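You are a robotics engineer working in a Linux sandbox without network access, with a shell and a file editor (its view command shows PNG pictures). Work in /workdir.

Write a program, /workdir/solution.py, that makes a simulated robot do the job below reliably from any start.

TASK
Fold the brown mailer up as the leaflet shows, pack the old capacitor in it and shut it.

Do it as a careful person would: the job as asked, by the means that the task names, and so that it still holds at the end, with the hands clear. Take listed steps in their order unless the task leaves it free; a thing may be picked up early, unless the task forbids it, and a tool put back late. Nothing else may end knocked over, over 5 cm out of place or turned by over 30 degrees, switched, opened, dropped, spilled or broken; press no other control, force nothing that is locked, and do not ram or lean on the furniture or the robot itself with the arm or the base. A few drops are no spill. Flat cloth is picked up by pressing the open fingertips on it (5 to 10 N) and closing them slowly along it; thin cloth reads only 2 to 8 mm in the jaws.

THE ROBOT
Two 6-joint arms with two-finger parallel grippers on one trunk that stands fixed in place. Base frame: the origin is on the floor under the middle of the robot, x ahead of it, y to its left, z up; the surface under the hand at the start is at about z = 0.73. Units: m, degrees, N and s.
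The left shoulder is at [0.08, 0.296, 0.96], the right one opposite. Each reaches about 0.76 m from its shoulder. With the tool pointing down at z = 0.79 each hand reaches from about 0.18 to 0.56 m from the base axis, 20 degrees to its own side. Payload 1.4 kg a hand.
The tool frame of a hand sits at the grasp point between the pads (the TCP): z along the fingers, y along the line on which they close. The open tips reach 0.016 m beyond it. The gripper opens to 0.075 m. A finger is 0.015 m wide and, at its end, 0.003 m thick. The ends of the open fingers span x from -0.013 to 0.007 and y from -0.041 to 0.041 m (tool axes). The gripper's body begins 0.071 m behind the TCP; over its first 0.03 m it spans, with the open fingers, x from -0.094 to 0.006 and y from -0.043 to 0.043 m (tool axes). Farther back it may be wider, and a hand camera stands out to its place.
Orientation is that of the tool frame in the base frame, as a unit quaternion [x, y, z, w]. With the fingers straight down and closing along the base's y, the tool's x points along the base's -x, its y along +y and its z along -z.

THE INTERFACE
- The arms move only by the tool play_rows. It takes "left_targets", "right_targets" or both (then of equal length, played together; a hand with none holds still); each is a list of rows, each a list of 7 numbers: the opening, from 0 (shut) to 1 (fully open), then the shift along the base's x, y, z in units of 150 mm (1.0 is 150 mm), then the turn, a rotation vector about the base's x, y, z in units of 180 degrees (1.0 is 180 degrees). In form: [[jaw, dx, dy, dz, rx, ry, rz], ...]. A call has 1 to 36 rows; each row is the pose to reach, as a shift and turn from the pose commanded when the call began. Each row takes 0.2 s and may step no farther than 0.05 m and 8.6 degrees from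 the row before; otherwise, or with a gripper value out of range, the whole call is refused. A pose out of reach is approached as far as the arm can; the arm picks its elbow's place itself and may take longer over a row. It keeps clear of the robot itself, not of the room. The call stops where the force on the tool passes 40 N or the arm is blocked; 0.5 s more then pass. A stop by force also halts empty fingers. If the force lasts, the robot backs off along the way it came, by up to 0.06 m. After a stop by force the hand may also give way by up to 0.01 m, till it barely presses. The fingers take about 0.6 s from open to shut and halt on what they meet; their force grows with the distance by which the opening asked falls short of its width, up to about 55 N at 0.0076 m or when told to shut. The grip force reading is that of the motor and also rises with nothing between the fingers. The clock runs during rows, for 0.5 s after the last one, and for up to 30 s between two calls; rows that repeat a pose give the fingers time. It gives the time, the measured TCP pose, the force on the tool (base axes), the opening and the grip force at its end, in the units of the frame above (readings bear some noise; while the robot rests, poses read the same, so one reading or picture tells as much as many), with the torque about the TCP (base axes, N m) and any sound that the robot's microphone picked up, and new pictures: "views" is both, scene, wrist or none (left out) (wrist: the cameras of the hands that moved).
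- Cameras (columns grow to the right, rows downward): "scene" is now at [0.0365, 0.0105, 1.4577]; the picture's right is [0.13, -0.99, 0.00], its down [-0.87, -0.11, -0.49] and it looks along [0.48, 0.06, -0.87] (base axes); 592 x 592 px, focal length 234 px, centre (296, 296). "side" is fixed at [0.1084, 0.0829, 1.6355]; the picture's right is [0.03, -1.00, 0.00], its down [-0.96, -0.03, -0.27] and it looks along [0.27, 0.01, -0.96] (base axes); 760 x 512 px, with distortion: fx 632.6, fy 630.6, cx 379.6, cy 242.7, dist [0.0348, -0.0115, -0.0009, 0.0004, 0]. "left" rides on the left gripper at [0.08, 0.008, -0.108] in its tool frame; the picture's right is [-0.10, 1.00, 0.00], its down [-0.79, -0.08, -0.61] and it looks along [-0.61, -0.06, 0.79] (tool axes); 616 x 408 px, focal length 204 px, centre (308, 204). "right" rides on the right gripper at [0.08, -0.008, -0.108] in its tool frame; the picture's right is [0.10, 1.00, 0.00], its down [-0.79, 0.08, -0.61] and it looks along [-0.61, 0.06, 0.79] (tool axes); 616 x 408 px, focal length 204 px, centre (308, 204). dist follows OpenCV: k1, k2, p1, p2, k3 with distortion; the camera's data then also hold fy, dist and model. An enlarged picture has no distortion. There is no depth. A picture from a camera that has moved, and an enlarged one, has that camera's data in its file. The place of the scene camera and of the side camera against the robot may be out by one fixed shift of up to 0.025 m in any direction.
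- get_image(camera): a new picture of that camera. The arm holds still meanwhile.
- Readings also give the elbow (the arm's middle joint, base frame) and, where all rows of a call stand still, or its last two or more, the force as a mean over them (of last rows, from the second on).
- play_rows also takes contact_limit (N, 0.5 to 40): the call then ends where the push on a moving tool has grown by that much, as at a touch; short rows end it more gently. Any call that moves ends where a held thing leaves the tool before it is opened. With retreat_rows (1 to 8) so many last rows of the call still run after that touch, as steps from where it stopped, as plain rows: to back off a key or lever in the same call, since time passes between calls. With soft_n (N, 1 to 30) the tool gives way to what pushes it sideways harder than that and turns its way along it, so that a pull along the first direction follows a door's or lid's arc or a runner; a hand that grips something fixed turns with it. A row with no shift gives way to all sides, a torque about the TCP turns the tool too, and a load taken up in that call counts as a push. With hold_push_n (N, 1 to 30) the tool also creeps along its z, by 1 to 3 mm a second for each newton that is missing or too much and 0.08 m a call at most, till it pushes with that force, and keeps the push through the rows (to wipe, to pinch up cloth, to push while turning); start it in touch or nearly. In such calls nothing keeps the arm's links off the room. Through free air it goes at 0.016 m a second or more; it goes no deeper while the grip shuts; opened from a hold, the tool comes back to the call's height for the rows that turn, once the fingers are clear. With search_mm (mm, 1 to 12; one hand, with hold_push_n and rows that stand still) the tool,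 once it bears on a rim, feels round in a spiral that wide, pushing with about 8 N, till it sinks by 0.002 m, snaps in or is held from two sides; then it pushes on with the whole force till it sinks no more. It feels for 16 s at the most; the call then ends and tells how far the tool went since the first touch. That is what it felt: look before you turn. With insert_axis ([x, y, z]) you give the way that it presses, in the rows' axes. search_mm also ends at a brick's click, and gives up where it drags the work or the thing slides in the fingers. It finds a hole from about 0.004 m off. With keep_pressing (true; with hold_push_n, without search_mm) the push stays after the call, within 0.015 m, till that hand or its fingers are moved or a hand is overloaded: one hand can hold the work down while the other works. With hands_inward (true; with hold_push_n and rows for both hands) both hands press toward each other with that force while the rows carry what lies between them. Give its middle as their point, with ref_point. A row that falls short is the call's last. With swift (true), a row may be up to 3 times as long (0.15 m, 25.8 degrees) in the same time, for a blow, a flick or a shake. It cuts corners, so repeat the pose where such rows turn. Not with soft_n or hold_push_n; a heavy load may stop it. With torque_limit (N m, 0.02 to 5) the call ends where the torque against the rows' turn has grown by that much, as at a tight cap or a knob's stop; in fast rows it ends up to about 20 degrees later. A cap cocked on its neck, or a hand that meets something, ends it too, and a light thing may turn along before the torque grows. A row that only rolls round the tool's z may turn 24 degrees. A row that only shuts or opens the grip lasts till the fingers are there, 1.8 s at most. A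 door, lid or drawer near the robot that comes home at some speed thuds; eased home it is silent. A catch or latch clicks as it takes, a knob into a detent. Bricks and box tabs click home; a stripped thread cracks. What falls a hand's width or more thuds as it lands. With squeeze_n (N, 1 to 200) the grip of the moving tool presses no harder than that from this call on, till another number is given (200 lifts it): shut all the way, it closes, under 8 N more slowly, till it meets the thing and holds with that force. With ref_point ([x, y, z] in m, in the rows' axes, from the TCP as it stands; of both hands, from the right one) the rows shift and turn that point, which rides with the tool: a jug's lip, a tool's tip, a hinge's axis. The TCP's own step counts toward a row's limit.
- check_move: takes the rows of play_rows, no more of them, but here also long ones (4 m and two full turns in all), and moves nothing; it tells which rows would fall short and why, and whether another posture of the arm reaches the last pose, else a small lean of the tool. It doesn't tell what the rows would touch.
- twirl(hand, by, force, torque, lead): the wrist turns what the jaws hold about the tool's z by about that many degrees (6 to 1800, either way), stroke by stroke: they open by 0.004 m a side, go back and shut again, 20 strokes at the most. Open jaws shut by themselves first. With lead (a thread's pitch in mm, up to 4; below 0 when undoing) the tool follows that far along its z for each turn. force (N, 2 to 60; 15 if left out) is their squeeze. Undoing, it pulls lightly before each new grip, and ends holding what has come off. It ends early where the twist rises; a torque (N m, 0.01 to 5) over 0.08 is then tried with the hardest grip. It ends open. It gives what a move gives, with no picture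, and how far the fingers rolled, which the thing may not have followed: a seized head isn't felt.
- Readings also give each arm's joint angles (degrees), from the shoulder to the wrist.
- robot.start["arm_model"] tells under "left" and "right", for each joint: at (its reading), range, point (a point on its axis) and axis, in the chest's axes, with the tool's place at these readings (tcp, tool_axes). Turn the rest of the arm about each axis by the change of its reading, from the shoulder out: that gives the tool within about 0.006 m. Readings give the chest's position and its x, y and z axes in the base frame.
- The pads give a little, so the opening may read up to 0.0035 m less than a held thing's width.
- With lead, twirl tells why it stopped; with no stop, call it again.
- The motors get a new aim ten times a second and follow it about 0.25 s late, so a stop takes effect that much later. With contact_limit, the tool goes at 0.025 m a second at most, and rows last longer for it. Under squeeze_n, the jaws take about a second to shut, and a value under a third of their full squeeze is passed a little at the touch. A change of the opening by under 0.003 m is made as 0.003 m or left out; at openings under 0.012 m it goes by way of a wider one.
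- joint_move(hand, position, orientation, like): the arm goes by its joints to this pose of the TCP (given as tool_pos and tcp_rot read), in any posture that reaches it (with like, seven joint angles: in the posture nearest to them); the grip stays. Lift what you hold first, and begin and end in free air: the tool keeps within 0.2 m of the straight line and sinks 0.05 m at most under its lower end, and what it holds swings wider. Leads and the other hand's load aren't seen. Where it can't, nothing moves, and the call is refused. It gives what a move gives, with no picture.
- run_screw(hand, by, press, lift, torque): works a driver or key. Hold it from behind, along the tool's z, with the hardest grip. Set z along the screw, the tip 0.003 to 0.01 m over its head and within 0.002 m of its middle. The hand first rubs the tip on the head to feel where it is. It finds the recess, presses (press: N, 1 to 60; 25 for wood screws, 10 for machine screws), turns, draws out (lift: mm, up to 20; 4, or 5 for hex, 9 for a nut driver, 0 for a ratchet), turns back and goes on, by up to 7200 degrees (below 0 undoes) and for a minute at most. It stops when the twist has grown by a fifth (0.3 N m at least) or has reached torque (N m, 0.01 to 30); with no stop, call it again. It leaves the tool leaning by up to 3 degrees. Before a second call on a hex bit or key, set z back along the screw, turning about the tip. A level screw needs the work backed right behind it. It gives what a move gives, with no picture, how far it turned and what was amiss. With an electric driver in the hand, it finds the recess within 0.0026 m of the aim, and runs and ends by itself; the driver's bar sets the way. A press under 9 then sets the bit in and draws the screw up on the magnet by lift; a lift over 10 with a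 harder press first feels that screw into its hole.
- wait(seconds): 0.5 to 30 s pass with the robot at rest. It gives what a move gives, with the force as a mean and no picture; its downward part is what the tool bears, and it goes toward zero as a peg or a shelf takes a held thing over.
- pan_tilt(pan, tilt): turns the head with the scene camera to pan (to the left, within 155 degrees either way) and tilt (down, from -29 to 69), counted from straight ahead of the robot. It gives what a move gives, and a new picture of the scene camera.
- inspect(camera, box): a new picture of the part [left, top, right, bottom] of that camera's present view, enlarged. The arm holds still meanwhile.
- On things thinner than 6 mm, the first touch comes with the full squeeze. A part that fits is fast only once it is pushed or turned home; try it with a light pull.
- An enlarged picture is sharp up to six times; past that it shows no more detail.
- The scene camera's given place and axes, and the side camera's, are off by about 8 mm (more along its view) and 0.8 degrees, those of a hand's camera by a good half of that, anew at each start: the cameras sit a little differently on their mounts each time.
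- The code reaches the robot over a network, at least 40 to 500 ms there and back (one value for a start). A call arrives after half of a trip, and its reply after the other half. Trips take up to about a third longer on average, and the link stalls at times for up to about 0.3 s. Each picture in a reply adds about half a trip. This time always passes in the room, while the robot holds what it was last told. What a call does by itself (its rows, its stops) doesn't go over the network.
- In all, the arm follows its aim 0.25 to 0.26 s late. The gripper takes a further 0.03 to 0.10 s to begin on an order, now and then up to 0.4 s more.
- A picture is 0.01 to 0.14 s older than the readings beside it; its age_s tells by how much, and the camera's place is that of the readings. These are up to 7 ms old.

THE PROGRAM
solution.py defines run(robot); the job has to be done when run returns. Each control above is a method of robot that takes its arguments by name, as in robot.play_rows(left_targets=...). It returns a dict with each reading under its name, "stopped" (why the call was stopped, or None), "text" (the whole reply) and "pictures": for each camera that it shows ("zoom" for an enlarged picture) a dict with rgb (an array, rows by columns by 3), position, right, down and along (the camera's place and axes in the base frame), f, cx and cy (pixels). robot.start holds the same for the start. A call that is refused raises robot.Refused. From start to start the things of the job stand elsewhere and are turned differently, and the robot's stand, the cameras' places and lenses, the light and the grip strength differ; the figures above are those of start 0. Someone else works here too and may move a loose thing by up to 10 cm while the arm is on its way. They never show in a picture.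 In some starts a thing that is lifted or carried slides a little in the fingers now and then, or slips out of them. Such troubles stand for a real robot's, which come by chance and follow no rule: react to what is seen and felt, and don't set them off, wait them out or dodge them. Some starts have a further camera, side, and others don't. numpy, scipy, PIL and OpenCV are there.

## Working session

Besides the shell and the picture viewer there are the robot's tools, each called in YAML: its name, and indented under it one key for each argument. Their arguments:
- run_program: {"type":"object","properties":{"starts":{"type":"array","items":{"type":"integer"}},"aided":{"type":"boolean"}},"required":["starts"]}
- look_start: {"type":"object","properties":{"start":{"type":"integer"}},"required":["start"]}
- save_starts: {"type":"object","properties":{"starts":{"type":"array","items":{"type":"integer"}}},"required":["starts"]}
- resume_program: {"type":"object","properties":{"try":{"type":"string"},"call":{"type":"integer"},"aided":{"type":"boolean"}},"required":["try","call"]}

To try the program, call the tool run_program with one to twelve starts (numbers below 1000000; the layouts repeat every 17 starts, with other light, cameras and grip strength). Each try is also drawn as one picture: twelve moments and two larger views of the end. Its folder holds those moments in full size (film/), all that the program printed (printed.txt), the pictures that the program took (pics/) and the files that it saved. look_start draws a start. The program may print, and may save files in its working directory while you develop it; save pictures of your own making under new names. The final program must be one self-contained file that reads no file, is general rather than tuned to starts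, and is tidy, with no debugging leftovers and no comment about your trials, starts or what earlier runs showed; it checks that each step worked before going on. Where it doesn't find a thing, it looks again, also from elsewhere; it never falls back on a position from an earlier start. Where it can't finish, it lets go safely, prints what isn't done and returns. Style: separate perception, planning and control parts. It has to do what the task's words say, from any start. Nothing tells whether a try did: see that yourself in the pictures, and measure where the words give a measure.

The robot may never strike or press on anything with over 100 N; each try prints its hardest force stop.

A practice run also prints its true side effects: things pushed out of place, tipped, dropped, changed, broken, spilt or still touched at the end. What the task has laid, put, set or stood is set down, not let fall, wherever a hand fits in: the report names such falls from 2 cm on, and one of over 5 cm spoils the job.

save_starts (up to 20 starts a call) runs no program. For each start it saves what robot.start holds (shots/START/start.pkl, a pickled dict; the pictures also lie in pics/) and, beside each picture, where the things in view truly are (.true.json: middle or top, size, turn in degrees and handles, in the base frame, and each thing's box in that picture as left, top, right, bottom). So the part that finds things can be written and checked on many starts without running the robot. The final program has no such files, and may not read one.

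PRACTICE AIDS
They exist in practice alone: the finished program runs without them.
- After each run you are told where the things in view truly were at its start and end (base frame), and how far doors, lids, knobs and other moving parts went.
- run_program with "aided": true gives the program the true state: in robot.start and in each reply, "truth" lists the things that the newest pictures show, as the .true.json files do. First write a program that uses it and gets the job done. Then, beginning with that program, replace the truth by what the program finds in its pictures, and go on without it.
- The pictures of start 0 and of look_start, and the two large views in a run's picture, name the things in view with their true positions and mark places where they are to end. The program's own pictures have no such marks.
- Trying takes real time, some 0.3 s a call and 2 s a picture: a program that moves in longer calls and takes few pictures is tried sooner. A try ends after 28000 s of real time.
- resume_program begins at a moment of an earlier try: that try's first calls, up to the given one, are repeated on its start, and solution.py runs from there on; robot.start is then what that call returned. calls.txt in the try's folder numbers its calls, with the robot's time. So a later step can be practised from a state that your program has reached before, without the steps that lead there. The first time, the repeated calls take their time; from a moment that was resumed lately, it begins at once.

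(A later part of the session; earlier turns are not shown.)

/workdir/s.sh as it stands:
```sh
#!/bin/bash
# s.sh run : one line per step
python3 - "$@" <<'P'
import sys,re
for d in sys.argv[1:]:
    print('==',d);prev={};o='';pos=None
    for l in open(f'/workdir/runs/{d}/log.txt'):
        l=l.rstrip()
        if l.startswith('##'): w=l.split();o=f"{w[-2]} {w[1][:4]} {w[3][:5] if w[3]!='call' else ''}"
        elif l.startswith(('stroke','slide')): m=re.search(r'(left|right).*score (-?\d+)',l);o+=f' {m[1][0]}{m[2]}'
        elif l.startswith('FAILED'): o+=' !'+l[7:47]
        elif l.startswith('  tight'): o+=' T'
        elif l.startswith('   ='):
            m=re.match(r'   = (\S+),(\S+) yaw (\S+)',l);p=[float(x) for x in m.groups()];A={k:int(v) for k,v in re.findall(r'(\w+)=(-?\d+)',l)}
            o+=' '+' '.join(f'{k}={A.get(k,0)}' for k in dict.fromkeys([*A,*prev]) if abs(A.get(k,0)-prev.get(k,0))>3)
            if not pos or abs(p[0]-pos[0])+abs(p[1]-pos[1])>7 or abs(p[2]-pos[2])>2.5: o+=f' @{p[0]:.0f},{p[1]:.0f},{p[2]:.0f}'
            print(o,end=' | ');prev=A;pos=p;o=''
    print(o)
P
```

```bash
cd /workdir; for s in 21 28; do echo == $s; awk '/^## rolling/{p=1} /^## (pack|raising)/{p=0} p' runs/077_start$s/log.txt | grep -v -e '^left_' -e '^right_' -e '^   in' -e '^   hold' | sed 's/ call [0-9]*//; s/ can .* fw=/ fw=/; s/ @[0-9]*$//' | cut -c1-135 | awk '/press/{n++; if(n%3!=1 && n<11) next} !/press/{n=0} 1' | head -90; done
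```

```text
== 21
## rolling the sides
  tight {'press': '1,91,130,28,45'}
   push p 74,-9,83 e -2,-3,-2 F -3,1,-5 w 50 | rfe=90 rbe=91 row=90 rwt=8 riw=38
   roll p 68,-7,53 e 6,-1,-7 F -2,1,-7 w 50 | rbe=89 row=88 rwt=13 riw=100
   wipe p 69,-15,39 e -6,-4,6 F 4,3,-9 w 51 | row=90 riw=124
   squeeze p 73,-13,34 e -8,-2,1 F 2,0,-2 w 21 | rwt=22
   grip p 86,-14,31 e 3,-3,-1 F 0,1,-2 w 8 | 
   open p 83,-12,29 e -3,-1,-2 F 8,-1,2 w 50 | 
   turn p 84,-14,28 e -2,-3,-4 F 7,0,0 w 65 | rwt=58 riw=121
   press p 90,43,60 e -2,-2,1 F 7,0,-1 w 65 | 
   press p 92,43,57 e -1,-2,3 F 2,1,-24 w 66 | bw=82 rwt=68 riw=112
   press p 92,44,58 e 0,-1,4 F 1,1,-29 w 66 | 
   press p 92,44,58 e -1,-1,4 F 3,1,-29 w 66 | 
   press p 91,43,58 e -2,-1,4 F 0,1,-30 w 66 | rwt=72
   back p 90,-13,26 e 5,-2,-6 F 6,-1,2 w 30 | rwt=68 riw=112 box 5,-1,3 y-0 t1
   grip p 92,-15,28 e 9,-4,-4 F -1,0,0 w 8 | rwt=62 riw=118 box 6,-1,3 y-0 t1
   open p 92,-16,25 e 3,-5,-3 F 7,0,1 w 50 |  box 7,-2,2 y-0 t0
   turn p 91,-15,23 e 2,-4,-5 F 7,1,0 w 71 |  box 8,-2,2 y-0 t0
   press p 98,46,57 e 3,-3,-2 F 6,0,-1 w 70 |  box 8,-2,1 y-0 t0
   press p 100,47,57 e 4,-2,3 F 2,0,-24 w 71 |  box 8,-2,1 y-0 t0
   press p 98,47,58 e 3,-2,4 F 1,1,-29 w 71 |  box 8,-2,1 y-0 t0
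   press p 100,48,58 e 4,-1,4 F 2,0,-28 w 71 |  box 8,-2,1 y-0 t0
   press p 100,48,58 e 5,-1,4 F 0,1,-29 w 71 | rwt=72 box 8,-2,1 y-0 t0
   back p 95,-15,22 e 10,-4,-5 F 6,0,1 w 33 | rwt=68 riw=112 box 10,-2,3 y-0 t1
   grip p 96,-16,25 e 13,-5,-5 F -1,0,1 w 8 | rwt=61 riw=118 box 10,-2,3 y-0 t1
   open p 95,-16,20 e 6,-5,-5 F 6,0,1 w 51 |  box 11,-2,2 y-0 t0
   turn p 95,-8,24 e 6,3,-1 F 6,-1,1 w 70 |  box 11,2,3 y3 t1
   press p 103,50,58 e 7,1,-1 F 6,-2,-1 w 70 |  box 12,2,1 y2 t0
   press p 104,51,57 e 8,2,3 F 1,-1,-23 w 71 | rwt=80 riw=101 box 12,2,1 y2 t0
   out p 90,14,124 e 2,0,-1 F 0,-2,2 w 70 | riw=99 box 12,2,2 y2 t0
   = 417,-2 yaw -87.6 fw=92 bw=89 tf=29 rfe=90 rbe=88 row=90 rwt=80 riw=99 lfe=86 lbe=83 liw=23
## rolling the sides
  tight {'press': '2,91,130,20,45'}
   push p -75,-5,81 e 0,1,-3 F 5,2,-8 w 50 | lfe=90 lbe=90 low=90 lwt=8 liw=37
   roll p -67,-4,54 e -5,2,-6 F 3,2,-10 w 50 | low=88 lwt=13 liw=100
   wipe p -74,-12,33 e 1,-1,0 F -5,2,-6 w 51 | low=90 liw=140
   squeeze p -82,-12,28 e -1,-1,-5 F -1,-1,1 w 12 | lwt=36 liw=132
   up p -82,-11,37 e 3,0,2 F -8,0,6 w 22 | lwt=32 box -2,0,1 y-1 t0
   grip p -88,-7,41 e -5,4,7 F 1,1,-3 w 10 |  box -3,0,1 y-1 t0
   grip p -88,-7,42 e -5,4,1 F 0,-2,4 w 9 |  box -3,-1,2 y-1 t0
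   open p -82,-9,43 e 6,2,1 F -8,-1,3 w 51 | lwt=25 box -3,-1,1 y-1 t0
   turn p -124,-6,52 e -36,5,10 F -2,-1,-2 w 44 | rwt=84 riw=96 lfe=86 lbe=84 low=43 lwt=23 liw=102 box -3,-1,1 y-1 t0
   press p -153,14,54 e -58,-12,-5 F 1,-1,-1 w 44 | lbe=80 low=17 liw=112 box -3,-1,1 y-1 t0
   press p -153,12,52 e -58,-14,-2 F 4,-4,-18 w 43 | lfe=84 box -3,-1,1 y-1 t0
   press p -155,10,47 e -61,-16,-7 F 6,-6,-21 w 42 |  box -3,-1,1 y-1 t0
   press p -155,10,46 e -60,-16,-8 F 4,-6,-22 w 42 |  box -3,-1,1 y-1 t0
   press p -156,9,46 e -61,-17,-8 F 8,-6,-21 w 42 |  box -3,-1,1 y-1 t0
   back p -151,-26,31 e -66,-15,-11 F 1,0,1 w 30 | rwt=88 riw=92 lfe=86 low=26 lwt=18 liw=81 box -3,-1,1 y-1 t0
   grip p -132,-19,38 e -49,-8,-4 F 5,1,-1 | lbe=82 low=29 lwt=27 liw=102 box -3,-1,1 y-1 t0
   open p -151,-25,31 e -62,-14,-8 F 0,-1,3 w 50 | rwt=90 riw=90 lbe=81 low=22 lwt=18 liw=88 box -3,-1,1 y-1 t0
   turn p -149,-20,40 e -60,-9,2 F 1,0,1 w 50 | low=28 lwt=21 liw=104 box -3,-1,1 y-1 t0
   press p -156,19,54 e -61,-13,-5 F 2,-1,0 w 49 | low=18 liw=112 box -3,-1,1 y-1 t0
   press p -158,19,51 e -63,-13,-3 F 6,-5,-16 w 50 | lfe=84 box -3,-1,1 y-1 t0
   press p -159,14,46 e -64,-19,-8 F 7,-6,-19 w 50 | low=12 box -3,-1,2 y-1 t0
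   reply: time_s: 1050.4
FAILED stopped in row 1 (left hand): the force on the tool passed its limit at 42 N (the readings are from after the stop); the command
   = 415,0 yaw -85.4 fw=92 bw=88 tf=27 rfe=89 rbe=88 row=89 rwt=90 riw=90 lfe=79 lbe=81 low=24 lwt=17 liw=75
== 28
## rolling the sides
  tight {'press': '3,91,135,27,45'}
   push p 69,-7,66 e 4,-1,-5 F -3,2,-7 w 50 | rfe=89 rbe=89 row=89 rwt=6 riw=78
   roll p 71,-8,50 e 9,-2,-9 F -1,0,-6 w 50 | row=85 rwt=10 riw=112
   wipe p 71,-13,37 e -4,-2,5 F 4,3,-9 w 51 | row=90 rwt=15 riw=128
   squeeze p 76,-13,30 e -5,-2,-3 F 1,-1,-1 w 18 | bw=77 rwt=28
   grip p 86,-14,29 e 3,-3,-2 F 0,1,-3 w 8 | 
   open p 83,-14,26 e -3,-3,-3 F 8,0,2 w 50 | 
   turn p 83,-15,24 e -3,-4,-5 F 7,0,0 w 70 | rwt=59 riw=120
   press p 89,46,58 e -3,-3,-1 F 7,0,-1 w 70 | 
   press p 88,47,54 e -4,-2,0 F 3,1,-24 w 71 | bw=82 rwt=71 riw=109
   out p 84,14,123 e -1,0,-2 F 0,-2,2 w 70 | rwt=90 riw=90
   = 419,6 yaw -90.3 fw=88 bw=90 tf=29 rfe=89 rbe=89 row=89 rwt=90 riw=90 lfe=87 lbe=83 liw=24
## rolling the sides
  tight {'press': '1,91,131,20,45'}
   push p -72,-9,81 e 3,-3,-4 F 2,0,-3 w 50 | lfe=90 lbe=90 low=90 lwt=10 liw=41
   roll p -65,-8,54 e -3,-2,-6 F 0,0,-5 w 50 | lwt=14 liw=99
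   wipe p -74,-14,33 e 1,-3,0 F -5,1,-5 w 51 | liw=139
   squeeze p -80,-17,28 e 1,-6,-5 F -1,0,-2 w 13 | fw=88 lwt=36 liw=132
   up p -83,-13,36 e 2,-2,1 F -7,1,4 w 23 | liw=130 box -3,-1,1 y-1 t0
   grip p -88,-12,40 e -5,-1,6 F 2,3,-6 w 10 | liw=132 box -4,-1,1 y-1 t0
   grip p -87,-12,41 e -4,-1,0 F 1,0,1 w 9 |  box -3,0,2 y-1 t0
   open p -82,-10,40 e 5,1,0 F -8,0,0 w 50 | lwt=28 liw=128 box -3,0,1 y-1 t0
   turn p -84,-6,46 e 3,5,5 F -7,0,-1 w 46 | rwt=92 liw=132 box -3,0,1 y-1 t0
   press p -87,30,61 e 6,1,2 F -7,-1,-2 w 46 |  box -3,0,1 y-1 t0
   press p -85,21,44 e 8,-8,-10 F -3,0,-20 w 45 |  box -3,0,1 y-1 t0
   press p -85,20,38 e 8,-9,-16 F -1,-1,-24 w 44 |  box -3,-1,2 y-1 t0
   press p -84,19,38 e 9,-9,-16 F -3,-1,-24 w 45 |  box -3,-1,2 y-1 t0
   press p -85,19,38 e 8,-9,-16 F 0,-2,-24 w 44 |  box -3,-1,2 y-1 t0
   back p -148,-28,32 e -63,-17,-8 F 1,1,-3 w 30 | fw=88 riw=87 lfe=87 lbe=83 low=38 lwt=19 liw=76 box -3,-1,1 y-1 t0
   grip p -141,-27,39 e -58,-16,-2 F 7,3,-6 | rwt=93 low=47 box -3,-1,1 y-1 t0
   open p -149,-26,34 e -60,-15,-5 F 0,0,-1 w 50 | low=40 box -3,-1,1 y-1 t0
   turn p -151,-17,46 e -62,-6,7 F 1,-2,-1 w 50 | riw=86 low=44 lwt=22 liw=92 box -3,-1,1 y-1 t0
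   press p -157,25,68 e -61,-6,9 F 2,-2,-3 w 50 | low=39 lwt=24 liw=96 box -3,-1,1 y-1 t0
   press p -165,21,62 e -69,-10,8 F 6,-5,-20 w 49 |  box -3,-1,1 y-1 t0
   press p -166,21,61 e -70,-10,7 F 7,-7,-25 w 48 |  box -3,-1,1 y-1 t0
   press p -167,21,60 e -71,-10,6 F 6,-7,-24 w 48 |  box -3,-1,1 y-0 t0
   press p -167,21,60 e -71,-11,6 F 9,-8,-25 w 48 |  box -3,-1,1 y-0 t0
   back p -149,-29,31 e -64,-18,-8 F 1,1,-3 w 30 | lbe=86 low=38 lwt=19 liw=76 box -3,-1,1 y-0 t0
   grip p -141,-28,38 e -58,-17,-1 F 7,3,-7 | low=48 box -3,-1,1 y-0 t0
   open p -149,-27,32 e -60,-16,-6 F 0,0,-1 w 50 | rwt=95 low=43 box -3,-1,1 y-0 t0
   turn p -150,-15,48 e -61,-4,10 F 1,-1,-2 w 52 | low=48 lwt=22 liw=88 box -3,-1,1 y-0 t0
   press p -157,30,71 e -61,-4,12 F 2,-2,-4 w 52 | low=42 lwt=24 liw=94 box -3,-1,1 y-0 t0
   press p -166,24,63 e -71,-9,9 F 6,-6,-21 w 51 | lbe=84 box -3,-3,1 y1 t0
   press p -169,24,60 e -73,-9,6 F 8,-8,-23 w 50 | fw=90 box -3,-3,1 y1 t0
   press p -169,24,60 e -73,-10,6 F 7,-8,-23 w 51 |  box -3,-3,1 y1 t0
   press p -169,23,59 e -74,-10,5 F 10,-8,-23 w 50 | lfe=84 box -3,-3,1 y1 t0
   back p -148,-29,29 e -63,-18,-9 F 1,1,-4 w 30 | lfe=86 low=39 lwt=19 liw=76 box -3,-3,1 y1 t0
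FAILED the tabs did not click
   = 414,8 yaw -89.1 fw=88 bw=90 tf=29 rfe=90 rbe=90 row=90 rwt=93 riw=86 lfe=87 lbe=86 low=51 lwt=19 liw=76
## rolling the sides
  tight {'press': '2,91,129,20,45'}
   push p -96,-6,46 e -2,0,2 F 11,3,-8 w 63 | lfe=91 lbe=91 low=90
   roll p -94,-7,43 e 0,-1,0 F 6,0,2 w 36 | lwt=23 liw=95
   wipe p -53,-19,42 e 22,-8,9 F -6,4,-10 w 51 | lfe=89 lbe=88 low=78 lwt=18 liw=107
   squeeze p -81,-17,27 e 0,-6,-6 F -1,0,0 w 12 | lfe=90 lbe=90 low=91 lwt=38 liw=131
   up p -82,-13,37 e 3,-2,2 F -8,0,6 w 22 | lwt=35 box -2,0,1 y-1 t0
   grip p -88,-10,41 e -5,1,7 F 1,2,-4 w 10 |  box -3,0,1 y-1 t0
   grip p -88,-11,41 e -5,0,0 F 0,-1,2 w 9 |  box -3,0,2 y-1 t0
   open p -82,-9,43 e 6,2,1 F -8,-1,2 w 50 | low=89 lwt=26 liw=127 box -3,0,1 y-1 t0
   turn p -84,-5,49 e 4,6,8 F -7,0,-2 w 45 |  box -3,0,1 y-1 t0
   press p -87,31,61 e 7,3,2 F -7,-1,-2 w 45 | lwt=28 liw=134 box -3,0,1 y-1 t0
   press p -84,21,45 e 10,-7,-9 F -3,0,-20 w 44 |  box -3,0,2 y-1 t0
   press p -84,20,38 e 10,-8,-16 F -1,-2,-23 w 44 |  box -3,0,2 y-1 t0
   press p -83,19,36 e 11,-8,-18 F -2,-2,-23 w 44 |  box -3,0,2 y-1 t0
   press p -84,19,36 e 10,-9,-18 F 0,-2,-23 w 44 |  box -3,0,2 y-1 t0
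   back p -148,-30,33 e -63,-19,-9 F 1,1,-3 w 30 | fw=88 lfe=87 lbe=85 low=39 lwt=18 liw=76 box -3,0,1 y-1 t0
   grip p -140,-29,40 e -57,-18,-2 F 6,3,-6 | low=49 box -3,0,1 y-1 t0
   open p -149,-28,34 e -60,-17,-6 F 0,0,1 w 50 | low=42 box -3,0,1 y-1 t0
   turn p -152,-19,47 e -63,-8,7 F 1,-1,-1 w 50 | low=46 lwt=21 liw=91 box -3,0,1 y-1 t0
   press p -158,24,69 e -62,-7,10 F 2,-2,-3 w 49 | low=41 lwt=23 liw=95 box -3,0,1 y-1 t0
   press p -167,20,61 e -72,-11,7 F 6,-6,-20 w 48 |  box -3,-1,1 y0 t0
   press p -169,20,59 e -74,-11,5 F 8,-8,-24 w 47 | fw=90 box -3,-1,1 y0 t0
   press p -170,20,59 e -74,-11,5 F 6,-8,-24 w 48 |  box -3,-1,2 y0 t0
   press p -170,19,59 e -74,-12,5 F 9,-9,-24 w 47 | low=28 box -3,-1,2 y0 t0
   back p -147,-30,32 e -62,-19,-8 F 1,1,-3 w 30 | lfe=86 lbe=86 low=43 lwt=18 liw=76 box -3,-2,1 y0 t0
   grip p -134,-26,41 e -51,-15,1 F 6,4,-7 | low=56 box -3,-1,1 y0 t0
   open p -148,-28,35 e -59,-17,-6 F 0,0,1 w 50 | low=48 box -3,-1,1 y0 t0
   turn p -151,-20,48 e -62,-9,7 F 1,-1,-1 w 46 | lwt=20 liw=89 box -3,-1,1 y0 t0
   press p -157,19,67 e -61,-9,8 F 1,-1,-4 w 45 | low=43 lwt=23 liw=94 box -3,-1,1 y0 t0
   press p -167,14,60 e -71,-14,6 F 6,-5,-21 w 44 | lwt=31 liw=99 box -3,-3,1 y1 t0
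   press p -170,13,56 e -74,-15,2 F 7,-8,-24 w 44 | liw=97 box -3,-4,1 y1 t0
   reply: time_s: 1046.3
righ
FAILED stopped in row 1 (left hand): the force on the tool passed its limit at 53 N (the readings are from after the stop); the command
   = 410,7 yaw -81.7 fw=88 bw=90 tf=28 rfe=90 rbe=90 row=90 rwt=94 riw=86 lfe=86 lbe=86 low=42 lwt=18 liw=76
## rolling the sides
  tight {'press': '1,91,122,17,45'}
   push p -96,-3,46 e -2,3,3 F 11,3,-8 w 62 | lfe=91 lbe=90 low=90 liw=76
   roll p -94,-5,45 e 0,1,2 F 7,-1,1 w 35 | lfe=92 lbe=92 lwt=21 liw=94 box 2,-1,1 y-0 t0
```

```bash
cd /workdir; awk '/^## (moving|packing)/{p=1} /^## (curl|slid|fold|rais)/{p=0} p' runs/077_start34/log.txt | cut -c1-200; head -5 runs/077_start34/log.txt | cut -c1-250; grep -h FAILED runs/07[67]*/log.txt | cut -c1-70 | sort | uniq -c | sort -rn; cat dev/slide.py
```

```text
## moving the capacitor aside call 59 @91
park (0, 0, -1) [ 275. -300.] 240
FAILED the capacitor is not where it was
   = 350,159 yaw -133.5 can 378,-114,730 -129  call 69
parking 12
## moving the capacitor aside call 69 @103
park (0, 0, -1) [ 305. -300.] 270
   = 350,159 yaw -133.5 can 303,-301,730 -90  call 88
## packing the capacitor call 455 @911
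pack 0 (0, 0, -1) 10
over p -1,-11,93 e -1,0,0 F 0,-1,4 w 52 |  @930
down p 0,-1,34 e 0,-2,7 F 0,2,-5 w 52 |  @933
   = 421,8 yaw -89.1 can 420,6,733 -90 fw=88 bw=90 tf=30 rfe=90 rbe=88 row=89 rwt=88 riw=92 lfe=90 lbe=90 low=89 lwt=88 liw=91 call 474
left 7 views
right 7 views
arms rms 0.62 max 2.2 [-0.  0.  0.] [[0.2, 0.4, -0.1, 0.0, 0.2, 1.5, 0.6, 1.5, -0.4], [0.1, 0.3, 0.1, 2.1, 0.7, -1.5, 9.1, 1.4, -2.1]]
room 192 -394 [([400.0, 0.0], -90), ([373.0, 15.0], -151), ([420.0, 0.0], -90)]
   = 350,159 yaw -133.5 can 321,-67,730 -130  call 59
     27 FAILED a hand fell short of its aim
      4 FAILED the right hand cannot reach [ 546. -157.  881.]
      3 FAILED the capacitor is out of reach
      3 FAILED the capacitor is not where it was
      3 FAILED stopped in row 1 (left hand): the force on the tool passed its 
      2 FAILED the tabs did not click
      2 FAILED stopped in row 3 (right hand): the arm was blocked; the command
      1 FAILED the right hand cannot reach [292. 265. 811.]
      1 FAILED stopped in row 5 (right hand): the arm was blocked (hand on som
      1 FAILED stopped in row 3 (right hand): the force on the tool passed its
      1 FAILED stopped in row 3 (left hand): the force on the tool passed its 
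      1 FAILED stopped in row 1 (right hand): the arm was blocked; the command
HANDLES = (FRONT, INNER[1], INNER[-1])
def ways_between(a, b):
    """(cost, frames) for some ways to slide the mailer from frame a to b"""
    short = wrap(b.yaw - a.yaw); out = []
    for turn, back, aside, early in product((short, short - np.copysign(360, short)), (0, 45, 90, 135), (0, -70, 70), (0, 1, -1)):
        if abs(turn) > 240: continue
        u = np.linspace(0, 1, 4 * int(max(abs(turn) / 28, norm(b.t - a.t) / 90) + 1) + 1); bulge = np.sin(np.pi * u)
        frames = [Frame(a.t + (b.t - a.t) * v + vec(-back, aside, 0) * w, a.yaw + turn * (v + early * w / np.pi)) for v, w in zip(u, bulge)]
        out.append((abs(turn) / 60 + back / 60 + abs(aside) / 60 + abs(early) / 2, frames))
    return sorted(out, key=lambda o: o[0])
def outline(angles):
    P = box_cloud(angles); return P[np.unique((P[:, :2] // 14).astype(int), axis=0, return_index=True)[1]]
def leeway(B, frames, P, things):
    """least gap between the mailer's points P and all that stands about, along frames that may begin in a tight place"""
    Q = np.array([f.out(P) for f in frames]); gap = np.minimum(B.room.gap(Q), Q[..., 0] - 60).min(1)
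    if len(things): gap = np.minimum(gap, np.linalg.norm(Q[:, ::2, None, :2] - things[::2, :2], axis=-1).min((1, 2)))
    gap = np.minimum(gap, B.room.on_table(np.array([f.t for f in frames])) - 20)
    return (gap + np.maximum(0, 22 - gap[0]) * .7 ** np.arange(len(gap))).min()
def grips(B, flap): return straddles(flap, max(STEEP, flap.angle(B.angles)), 37)
def grip_margins(B, K, frames):
    """margin of each grip in each frame"""
    out = np.zeros((len(K), len(frames)))
    for h in HANDS:
        mine = [i for i, k in enumerate(K) if k.h == h]; keys = [K[i].pinch() for i in mine]; p, R = [np.concatenate(v) for v in zip(*[poses(keys, f) for f in frames])]
        _, m, C = B.A[h].reach.solve(p, R); table, body = room_gap(B.room, C)
        out[mine] = np.min([m - 4, table, (body - 36) / 2, B.room.on_table(p) + 25], 0).reshape(len(frames), -1).T
    return out
def plan_slide(B, start, goal, things):
    """(score, handle, frames of the first leg, all frames) of the best way to bring the mailer to the goal in one or two legs"""
    P = outline(B.angles); ways = [(cost + 2 * max(0, 22 - leeway(B, frames, P, things)), frames) for cost, frames in ways_between(start, goal)]; best = (-99, None, None, None)
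    K = {flap: grips(B, flap) for flap in HANDLES}; clouds = {flap: standing(B.angles, flap) for flap in HANDLES}; known = {}
    def taking(flap, frame):
        """what each grip on the flap is worth where it is taken, the flap being curled first if need be"""
        tag = flap, tuple(frame.t.round()), round(frame.yaw)
        if tag not in known:
            worth = np.array([min(rate(B, k.h, k.landing(), frame, clouds[flap], things=things), footing(B, k, frame)) for k in K[flap]]); cost = 0
            if flap.angle(B.angles) < STEEP: worth = np.minimum(worth, best_stroke(B, flap, frame, things=things)[0]); cost = 1 if flap is FRONT or flap.angle(B.angles) > 28 else 3
            known[tag] = worth, cost
        return known[tag]
    def leg(M, frames, i, j):
        out = []
        for flap in HANDLES:
            held = M[flap][:, i:j + 1].min(1)
            if held.max() > -3: worth, cost = taking(flap, frames[i]); out.append((min(np.minimum(held, worth).max(), 8) - cost, flap))
        return max(out, key=lambda o: o[0], default=(-50, None))
    for cost, frames in sorted(ways, key=lambda o: o[0])[:8]:
        M = {flap: grip_margins(B, K[flap], frames) for flap in HANDLES}; n = len(frames) - 1
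        for split in [n, *sorted(range(2, n - 1, 1 + n // 16), key=lambda i: abs(i - n / 2))]:
            if 8 - cost - 4 * (split < n) <= best[0]: continue
            score, flap = leg(M, frames, 0, split)
            if split < n and score - 4 - cost > best[0]: score = min(score, leg(M, frames, split, n)[0]) - 4
            elif split < n: continue
            if score - cost > best[0]: best = score - cost, flap, frames[:split + 1], frames
    return best
def slide(B, flap, frames):
    """take the mailer by a curled flap and slide it along the frames"""
    K = grips(B, flap); cloud = standing(B.angles, flap); held = grip_margins(B, K, frames).min(1)
    def worth(i):
        k = K[i]; leaving = [k.pinch(55, up, 0) for up in (0, 40, 80)]
        return min(held[i], rate(B, k.h, k.landing(), B.f, cloud, things=clutter(B)), footing(B, k, B.f), rate(B, k.h, leaving, frames[-1], cloud) + 3, 10) - abs(k.beta) / 15
    i = max(np.flatnonzero(held >= min(held.max(), -3)), key=worth); k = K[i]; h = k.h; debug('slide', flap.creases[0], h, k.e[:2], k.beta, k.flip, f'score {worth(i):.0f} to', frames[-1].t[:2].round(), round(frames[-1].yaw))
    keys = [f.key(k.pinch()) for f in frames]; make_way(B, h, keys); B.loose = set(flap.creases); k.grab(B)
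    if 1 < B.A[h].opening < 9: B.send({h: B.A[h].commands(fill(B.A[h].key, keys, 20, 5))}); B.f = frames[-1]
    B.go(h, k.pinch(0, 1, 0), k.pinch(0, 5, 0), k.pinch(14, 6, 0), k.pinch(30, 7, 0), k.pinch(55, 12, 0), step=5); B.go(h, k.pinch(55, 80, 0))
def stations(B):
    """where the side flaps are curled, the front and back walls raised, and all the rest done"""
    room = B.room; y = max(0, room.right + 340); P = outline({})
    def settle(x, y, yaws, low, worth=lambda f: 0):
        shifts = sorted(product(range(0, int(low - x) - 1, -15), (0, 25, -25, 50)), key=lambda d: norm(d))
        frames = [max((Frame(vec(x + dx, y + dy, TABLE), yaw) for dx, dy in shifts), key=lambda f: min(28, room.gap(f.out(P)).min())) for yaw in yaws]
        return max(frames, key=lambda f: min(room.gap(f.out(P)).min() - 14, 8) + worth(f))
    curling = settle(400, y, (-90, -105, -120, -135), max(355, room.near + 50), lambda f: min(6, *(best_stroke(B, flap, f)[0] for flap in INNER.values())))
    return curling, settle(max(room.near + 132, 388), y / 3 + 40, [-151], max(370, room.near + 115)), Frame(vec(420, 0, TABLE), -90)
```

```bash
cd /workdir; for d in runs/076_* runs/077_*; do ./s.sh $(basename $d) | tr '|' '\n' | awk -v d=$(basename $d) 'NR==1{next} /@|!/ && !/slid|wings|shut|roll/{printf "%s;", $0} END{print " <-" d}' | sed 's/ [a-z]*=[-0-9]*//g' | cut -c1-330; done; grep -l "not where" runs/07*/log.txt
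```

```text
  @350,159,-134 ; 119 curl flap r-0 !a hand fell short of its aim  ; 128 curl flap r-1 !a hand fell short of its aim  ; 137 curl flap r-1 !a hand fell short of its aim  ; 146 curl flap r-1 !a hand fell short of its aim  ; 155 curl flap r-1 !a hand fell short of its aim  ; 164 curl flap l-1 !a hand fell short of its aim  ; 177 cu
  @527,273,144 ; 190 rais front r2 @451,63,-154 ; <-076_start1
  @408,-46,-96 ; 414 pack capac  @408,106,-88 ; 432 pack capac !the capacitor is out of reach  ; 438 pack capac !the capacitor is out of reach  ; 442 pack capac !the capacitor is out of reach  ; <-076_start12
  @372,198,178 ; 59 movi capac !the capacitor is not where it was  ; 69 movi capac !the capacitor is not where it was  ; 199 rais front r3 @391,36,-148 ; <-076_start2
  @404,347,-131 ; 166 rais front l-1 !stopped in row 3 (left hand): the force   @438,41,-156 ; 192 rais front r-2 !stopped in row 5 (right hand): the arm w @439,49,-143 ; 229 rais front r-0 !stopped in row 3 (right hand): the arm w @434,52,-142 ; 491 sett walls T !the right hand cannot reach [ 546. -157.  ; 500 sett walls T !the
  @504,256,-103 ; 141 rais front r-4 @435,76,-149 ; 181 rais front r-0 !stopped in row 3 (right hand): the arm w @445,41,-142 ; <-076_start5
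  @392,292,-158 ; 104 curl flap l5 @393,284,-159 ; 191 rais front r3 @401,25,-150 ; <-077_start20
  @404,347,-131 ; 156 curl flap l11  @420,204,-111 ; 218 rais front r4 @404,35,-149 ; 557 rais sides T !a hand fell short of its aim ; 572 rais sides T !a hand fell short of its aim  ; <-077_start21
  @504,256,-103 ; 153 rais front r-0 @460,33,-150 ; 191 rais front r2 @446,39,-149 ; <-077_start22
  @433,170,-62 ; 104 curl flap l10 !a hand fell short of its aim  ; 214 rais front r2 @423,32,-150 ; <-077_start23
  @364,199,-79 ; 178 rais front r0 @378,31,-150 ; <-077_start24
  @457,95,-52 ; <-077_start25
  @425,99,-16 ; 77 curl flap r3 !a hand fell short of its aim  ; 87 curl flap r3 !a hand fell short of its aim  ; 97 curl flap r3 !a hand fell short of its aim  ; 107 curl flap r3 !a hand fell short of its aim  ; 117 curl flap r3 !a hand fell short of its aim  ; 127 curl flap r3 !a hand fell short of its aim  ; 138 curl flap r7 
  @465,164,-117 ; 483 fold tuck @452,-20,-86 ; <-077_start27
  @443,49,-59 ; 177 rais front r2 @444,29,-151 ; <-077_start28
  @447,237,-133 ; <-077_start30
  @375,99,-66 ; 556 fold tuck @433,-17,-99 ; <-077_start32
  @350,159,-134 ; 59 movi capac !the capacitor is not where it was  ; <-077_start34
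runs/076_start2/log.txt
runs/077_start34/log.txt
```

```bash
cd /workdir; sed -n 1,200p runs/077_start26/log.txt | grep -v -e '^left_[wfog]' -e '^right_[wfog]' | sed -n 7,50p | cut -c1-170; echo; grep -B8 -A12 -m1 'reply:' runs/077_start23/log.txt | cut -c1-170; grep -A3 "not where" runs/076_start2/log.txt | cut -c1-120; grep -m1 '   =' runs/076_start2/log.txt
```

```text
## moving the capacitor aside call 59 @99
park (0, 0, -1) [ 313. -319.] 150
   = 425,99 yaw -15.6 can 313,-319,730 150  call 77
bring [355. -25.] -90 -2
## curling a flap call 77 @130
stroke ('top', -1) 0->0 right [-148.    0.] 30 -1 score 3
   reply: time_s: 138.9
left_tool_pos: [0.3516, 0.3784, 0.9691]
left_tcp_rot: [0.544, 0.73, -0.01, 0.414]
left_joint angles: [-31.8, -14.4, 0.0, 127.6, 45.3, 44.9, -96.2]
left_elbow: [0.021, 0.2761, 1.2159]
right_tool_pos: [0.2424, 0.159, 0.768]
right_tcp_rot: [-0.557, 0.774, 0.157, 0.255]
right_
FAILED a hand fell short of its aim
   reply: time_s: 140.0
left_tool_pos: [0.3516, 0.3783, 0.9691]
left_tcp_rot: [0.544, 0.73, -0.01, 0.414]
left_joint angles: [-31.8, -14.4, 0.0, 127.6, 45.3, 44.9, -96.2]
left_elbow: [0.021, 0.2761, 1.2159]
right_tool_pos: [0.2425, 0.1591, 0.7684]
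right_tcp_rot: [-0.557, 0.774, 0.158, 0.256]
righ
  backing off: a hand fell short of its aim
   = 425,99 yaw -15.6 can 313,-319,730 150  call 87
bring [355. -25.] -90 -2
## curling a flap call 87 @149
stroke ('top', -1) 0->0 right [-148.    0.] 30 -1 score 3
   reply: time_s: 157.6
left_tool_pos: [0.3515, 0.3783, 0.9691]
left_tcp_rot: [0.545, 0.729, -0.01, 0.414]
left_joint angles: [-31.8, -14.4, 0.0, 127.7, 45.3, 44.8, -96.3]
left_elbow: [0.021, 0.2761, 1.2159]
right_tool_pos: [0.2422, 0.1594, 0.7677]
right_tcp_rot: [-0.557, 0.774, 0.158, 0.256]
right
FAILED a hand fell short of its aim
   reply: time_s: 158.9
left_tool_pos: [0.3515, 0.3783, 0.969]
left_tcp_rot: [0.545, 0.729, -0.01, 0.414]
left_joint angles: [-31.8, -14.4, 0.0, 127.7, 45.2, 44.8, -96.3]
left_elbow: [0.021, 0.2761, 1.2159]
right_tool_pos: [0.24, 0.1538, 0.7686]
right_tcp_rot: [-0.557, 0.776, 0.155, 0.253]

    shut: w 62.2 gf 13.2 lean -1.9 d 11.1/18 z 2.4 
    10: w 61.4 gf 9.8 lean 10.2 d 9.4/18 z 2.5 lwt=6 liw=12
    26: w 57.9 gf 9.4 lean 26.7 d 4.8/18 z 4.8 lwt=12 liw=25
    top 55: w 53.8 gf 7.6 lean 41.3 d 1.4/18 z 8.1 lwt=2 liw=53
   = 435,168 yaw -61.4 can 426,-333,730 179 liw=25 call 104
bring [400.   0.] -90 5
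## curling a flap call 104 @196
stroke ('top', -1) 26->0 left [-148.    0.] 30 -1 score 10
   reply: time_s: 206.1
left_tool_pos: [0.3472, 0.3068, 0.7491]
left_tcp_rot: [-0.235, 0.936, 0.074, 0.253]
left_wrist_force: [3.3, 0.4, 6.1]
left_ft_torque: [-0.18, -0.17, 0.07]
left_opening: 0.075
left_grasp_force: 0.3
left_joint angles: [4.2, 19.4, 0.0, 148.8, -14.1, 106.7, 28.4]
left_elbow: [0.1682, 0.2919, 1.2091]
left hand out of reach, approached as far as the arm can: row 15 (row 15: the arm would m
FAILED a hand fell short of its aim
   reply: time_s: 207.7
left_tool_pos: [0.3469, 0.3069, 0.7494]
FAILED the capacitor is not where it was
   = 372,198 yaw 178.4 can 534,-170,730 -155  call 69
parking 13
## moving the capacitor aside call 69 @104
--
FAILED the capacitor is not where it was
   = 372,198 yaw 178.4 can 534,-170,730 -155  call 79
parking 13
## moving the capacitor aside call 79 @117
   = 372,198 yaw 178.4 can 534,-170,730 -155  call 59
```

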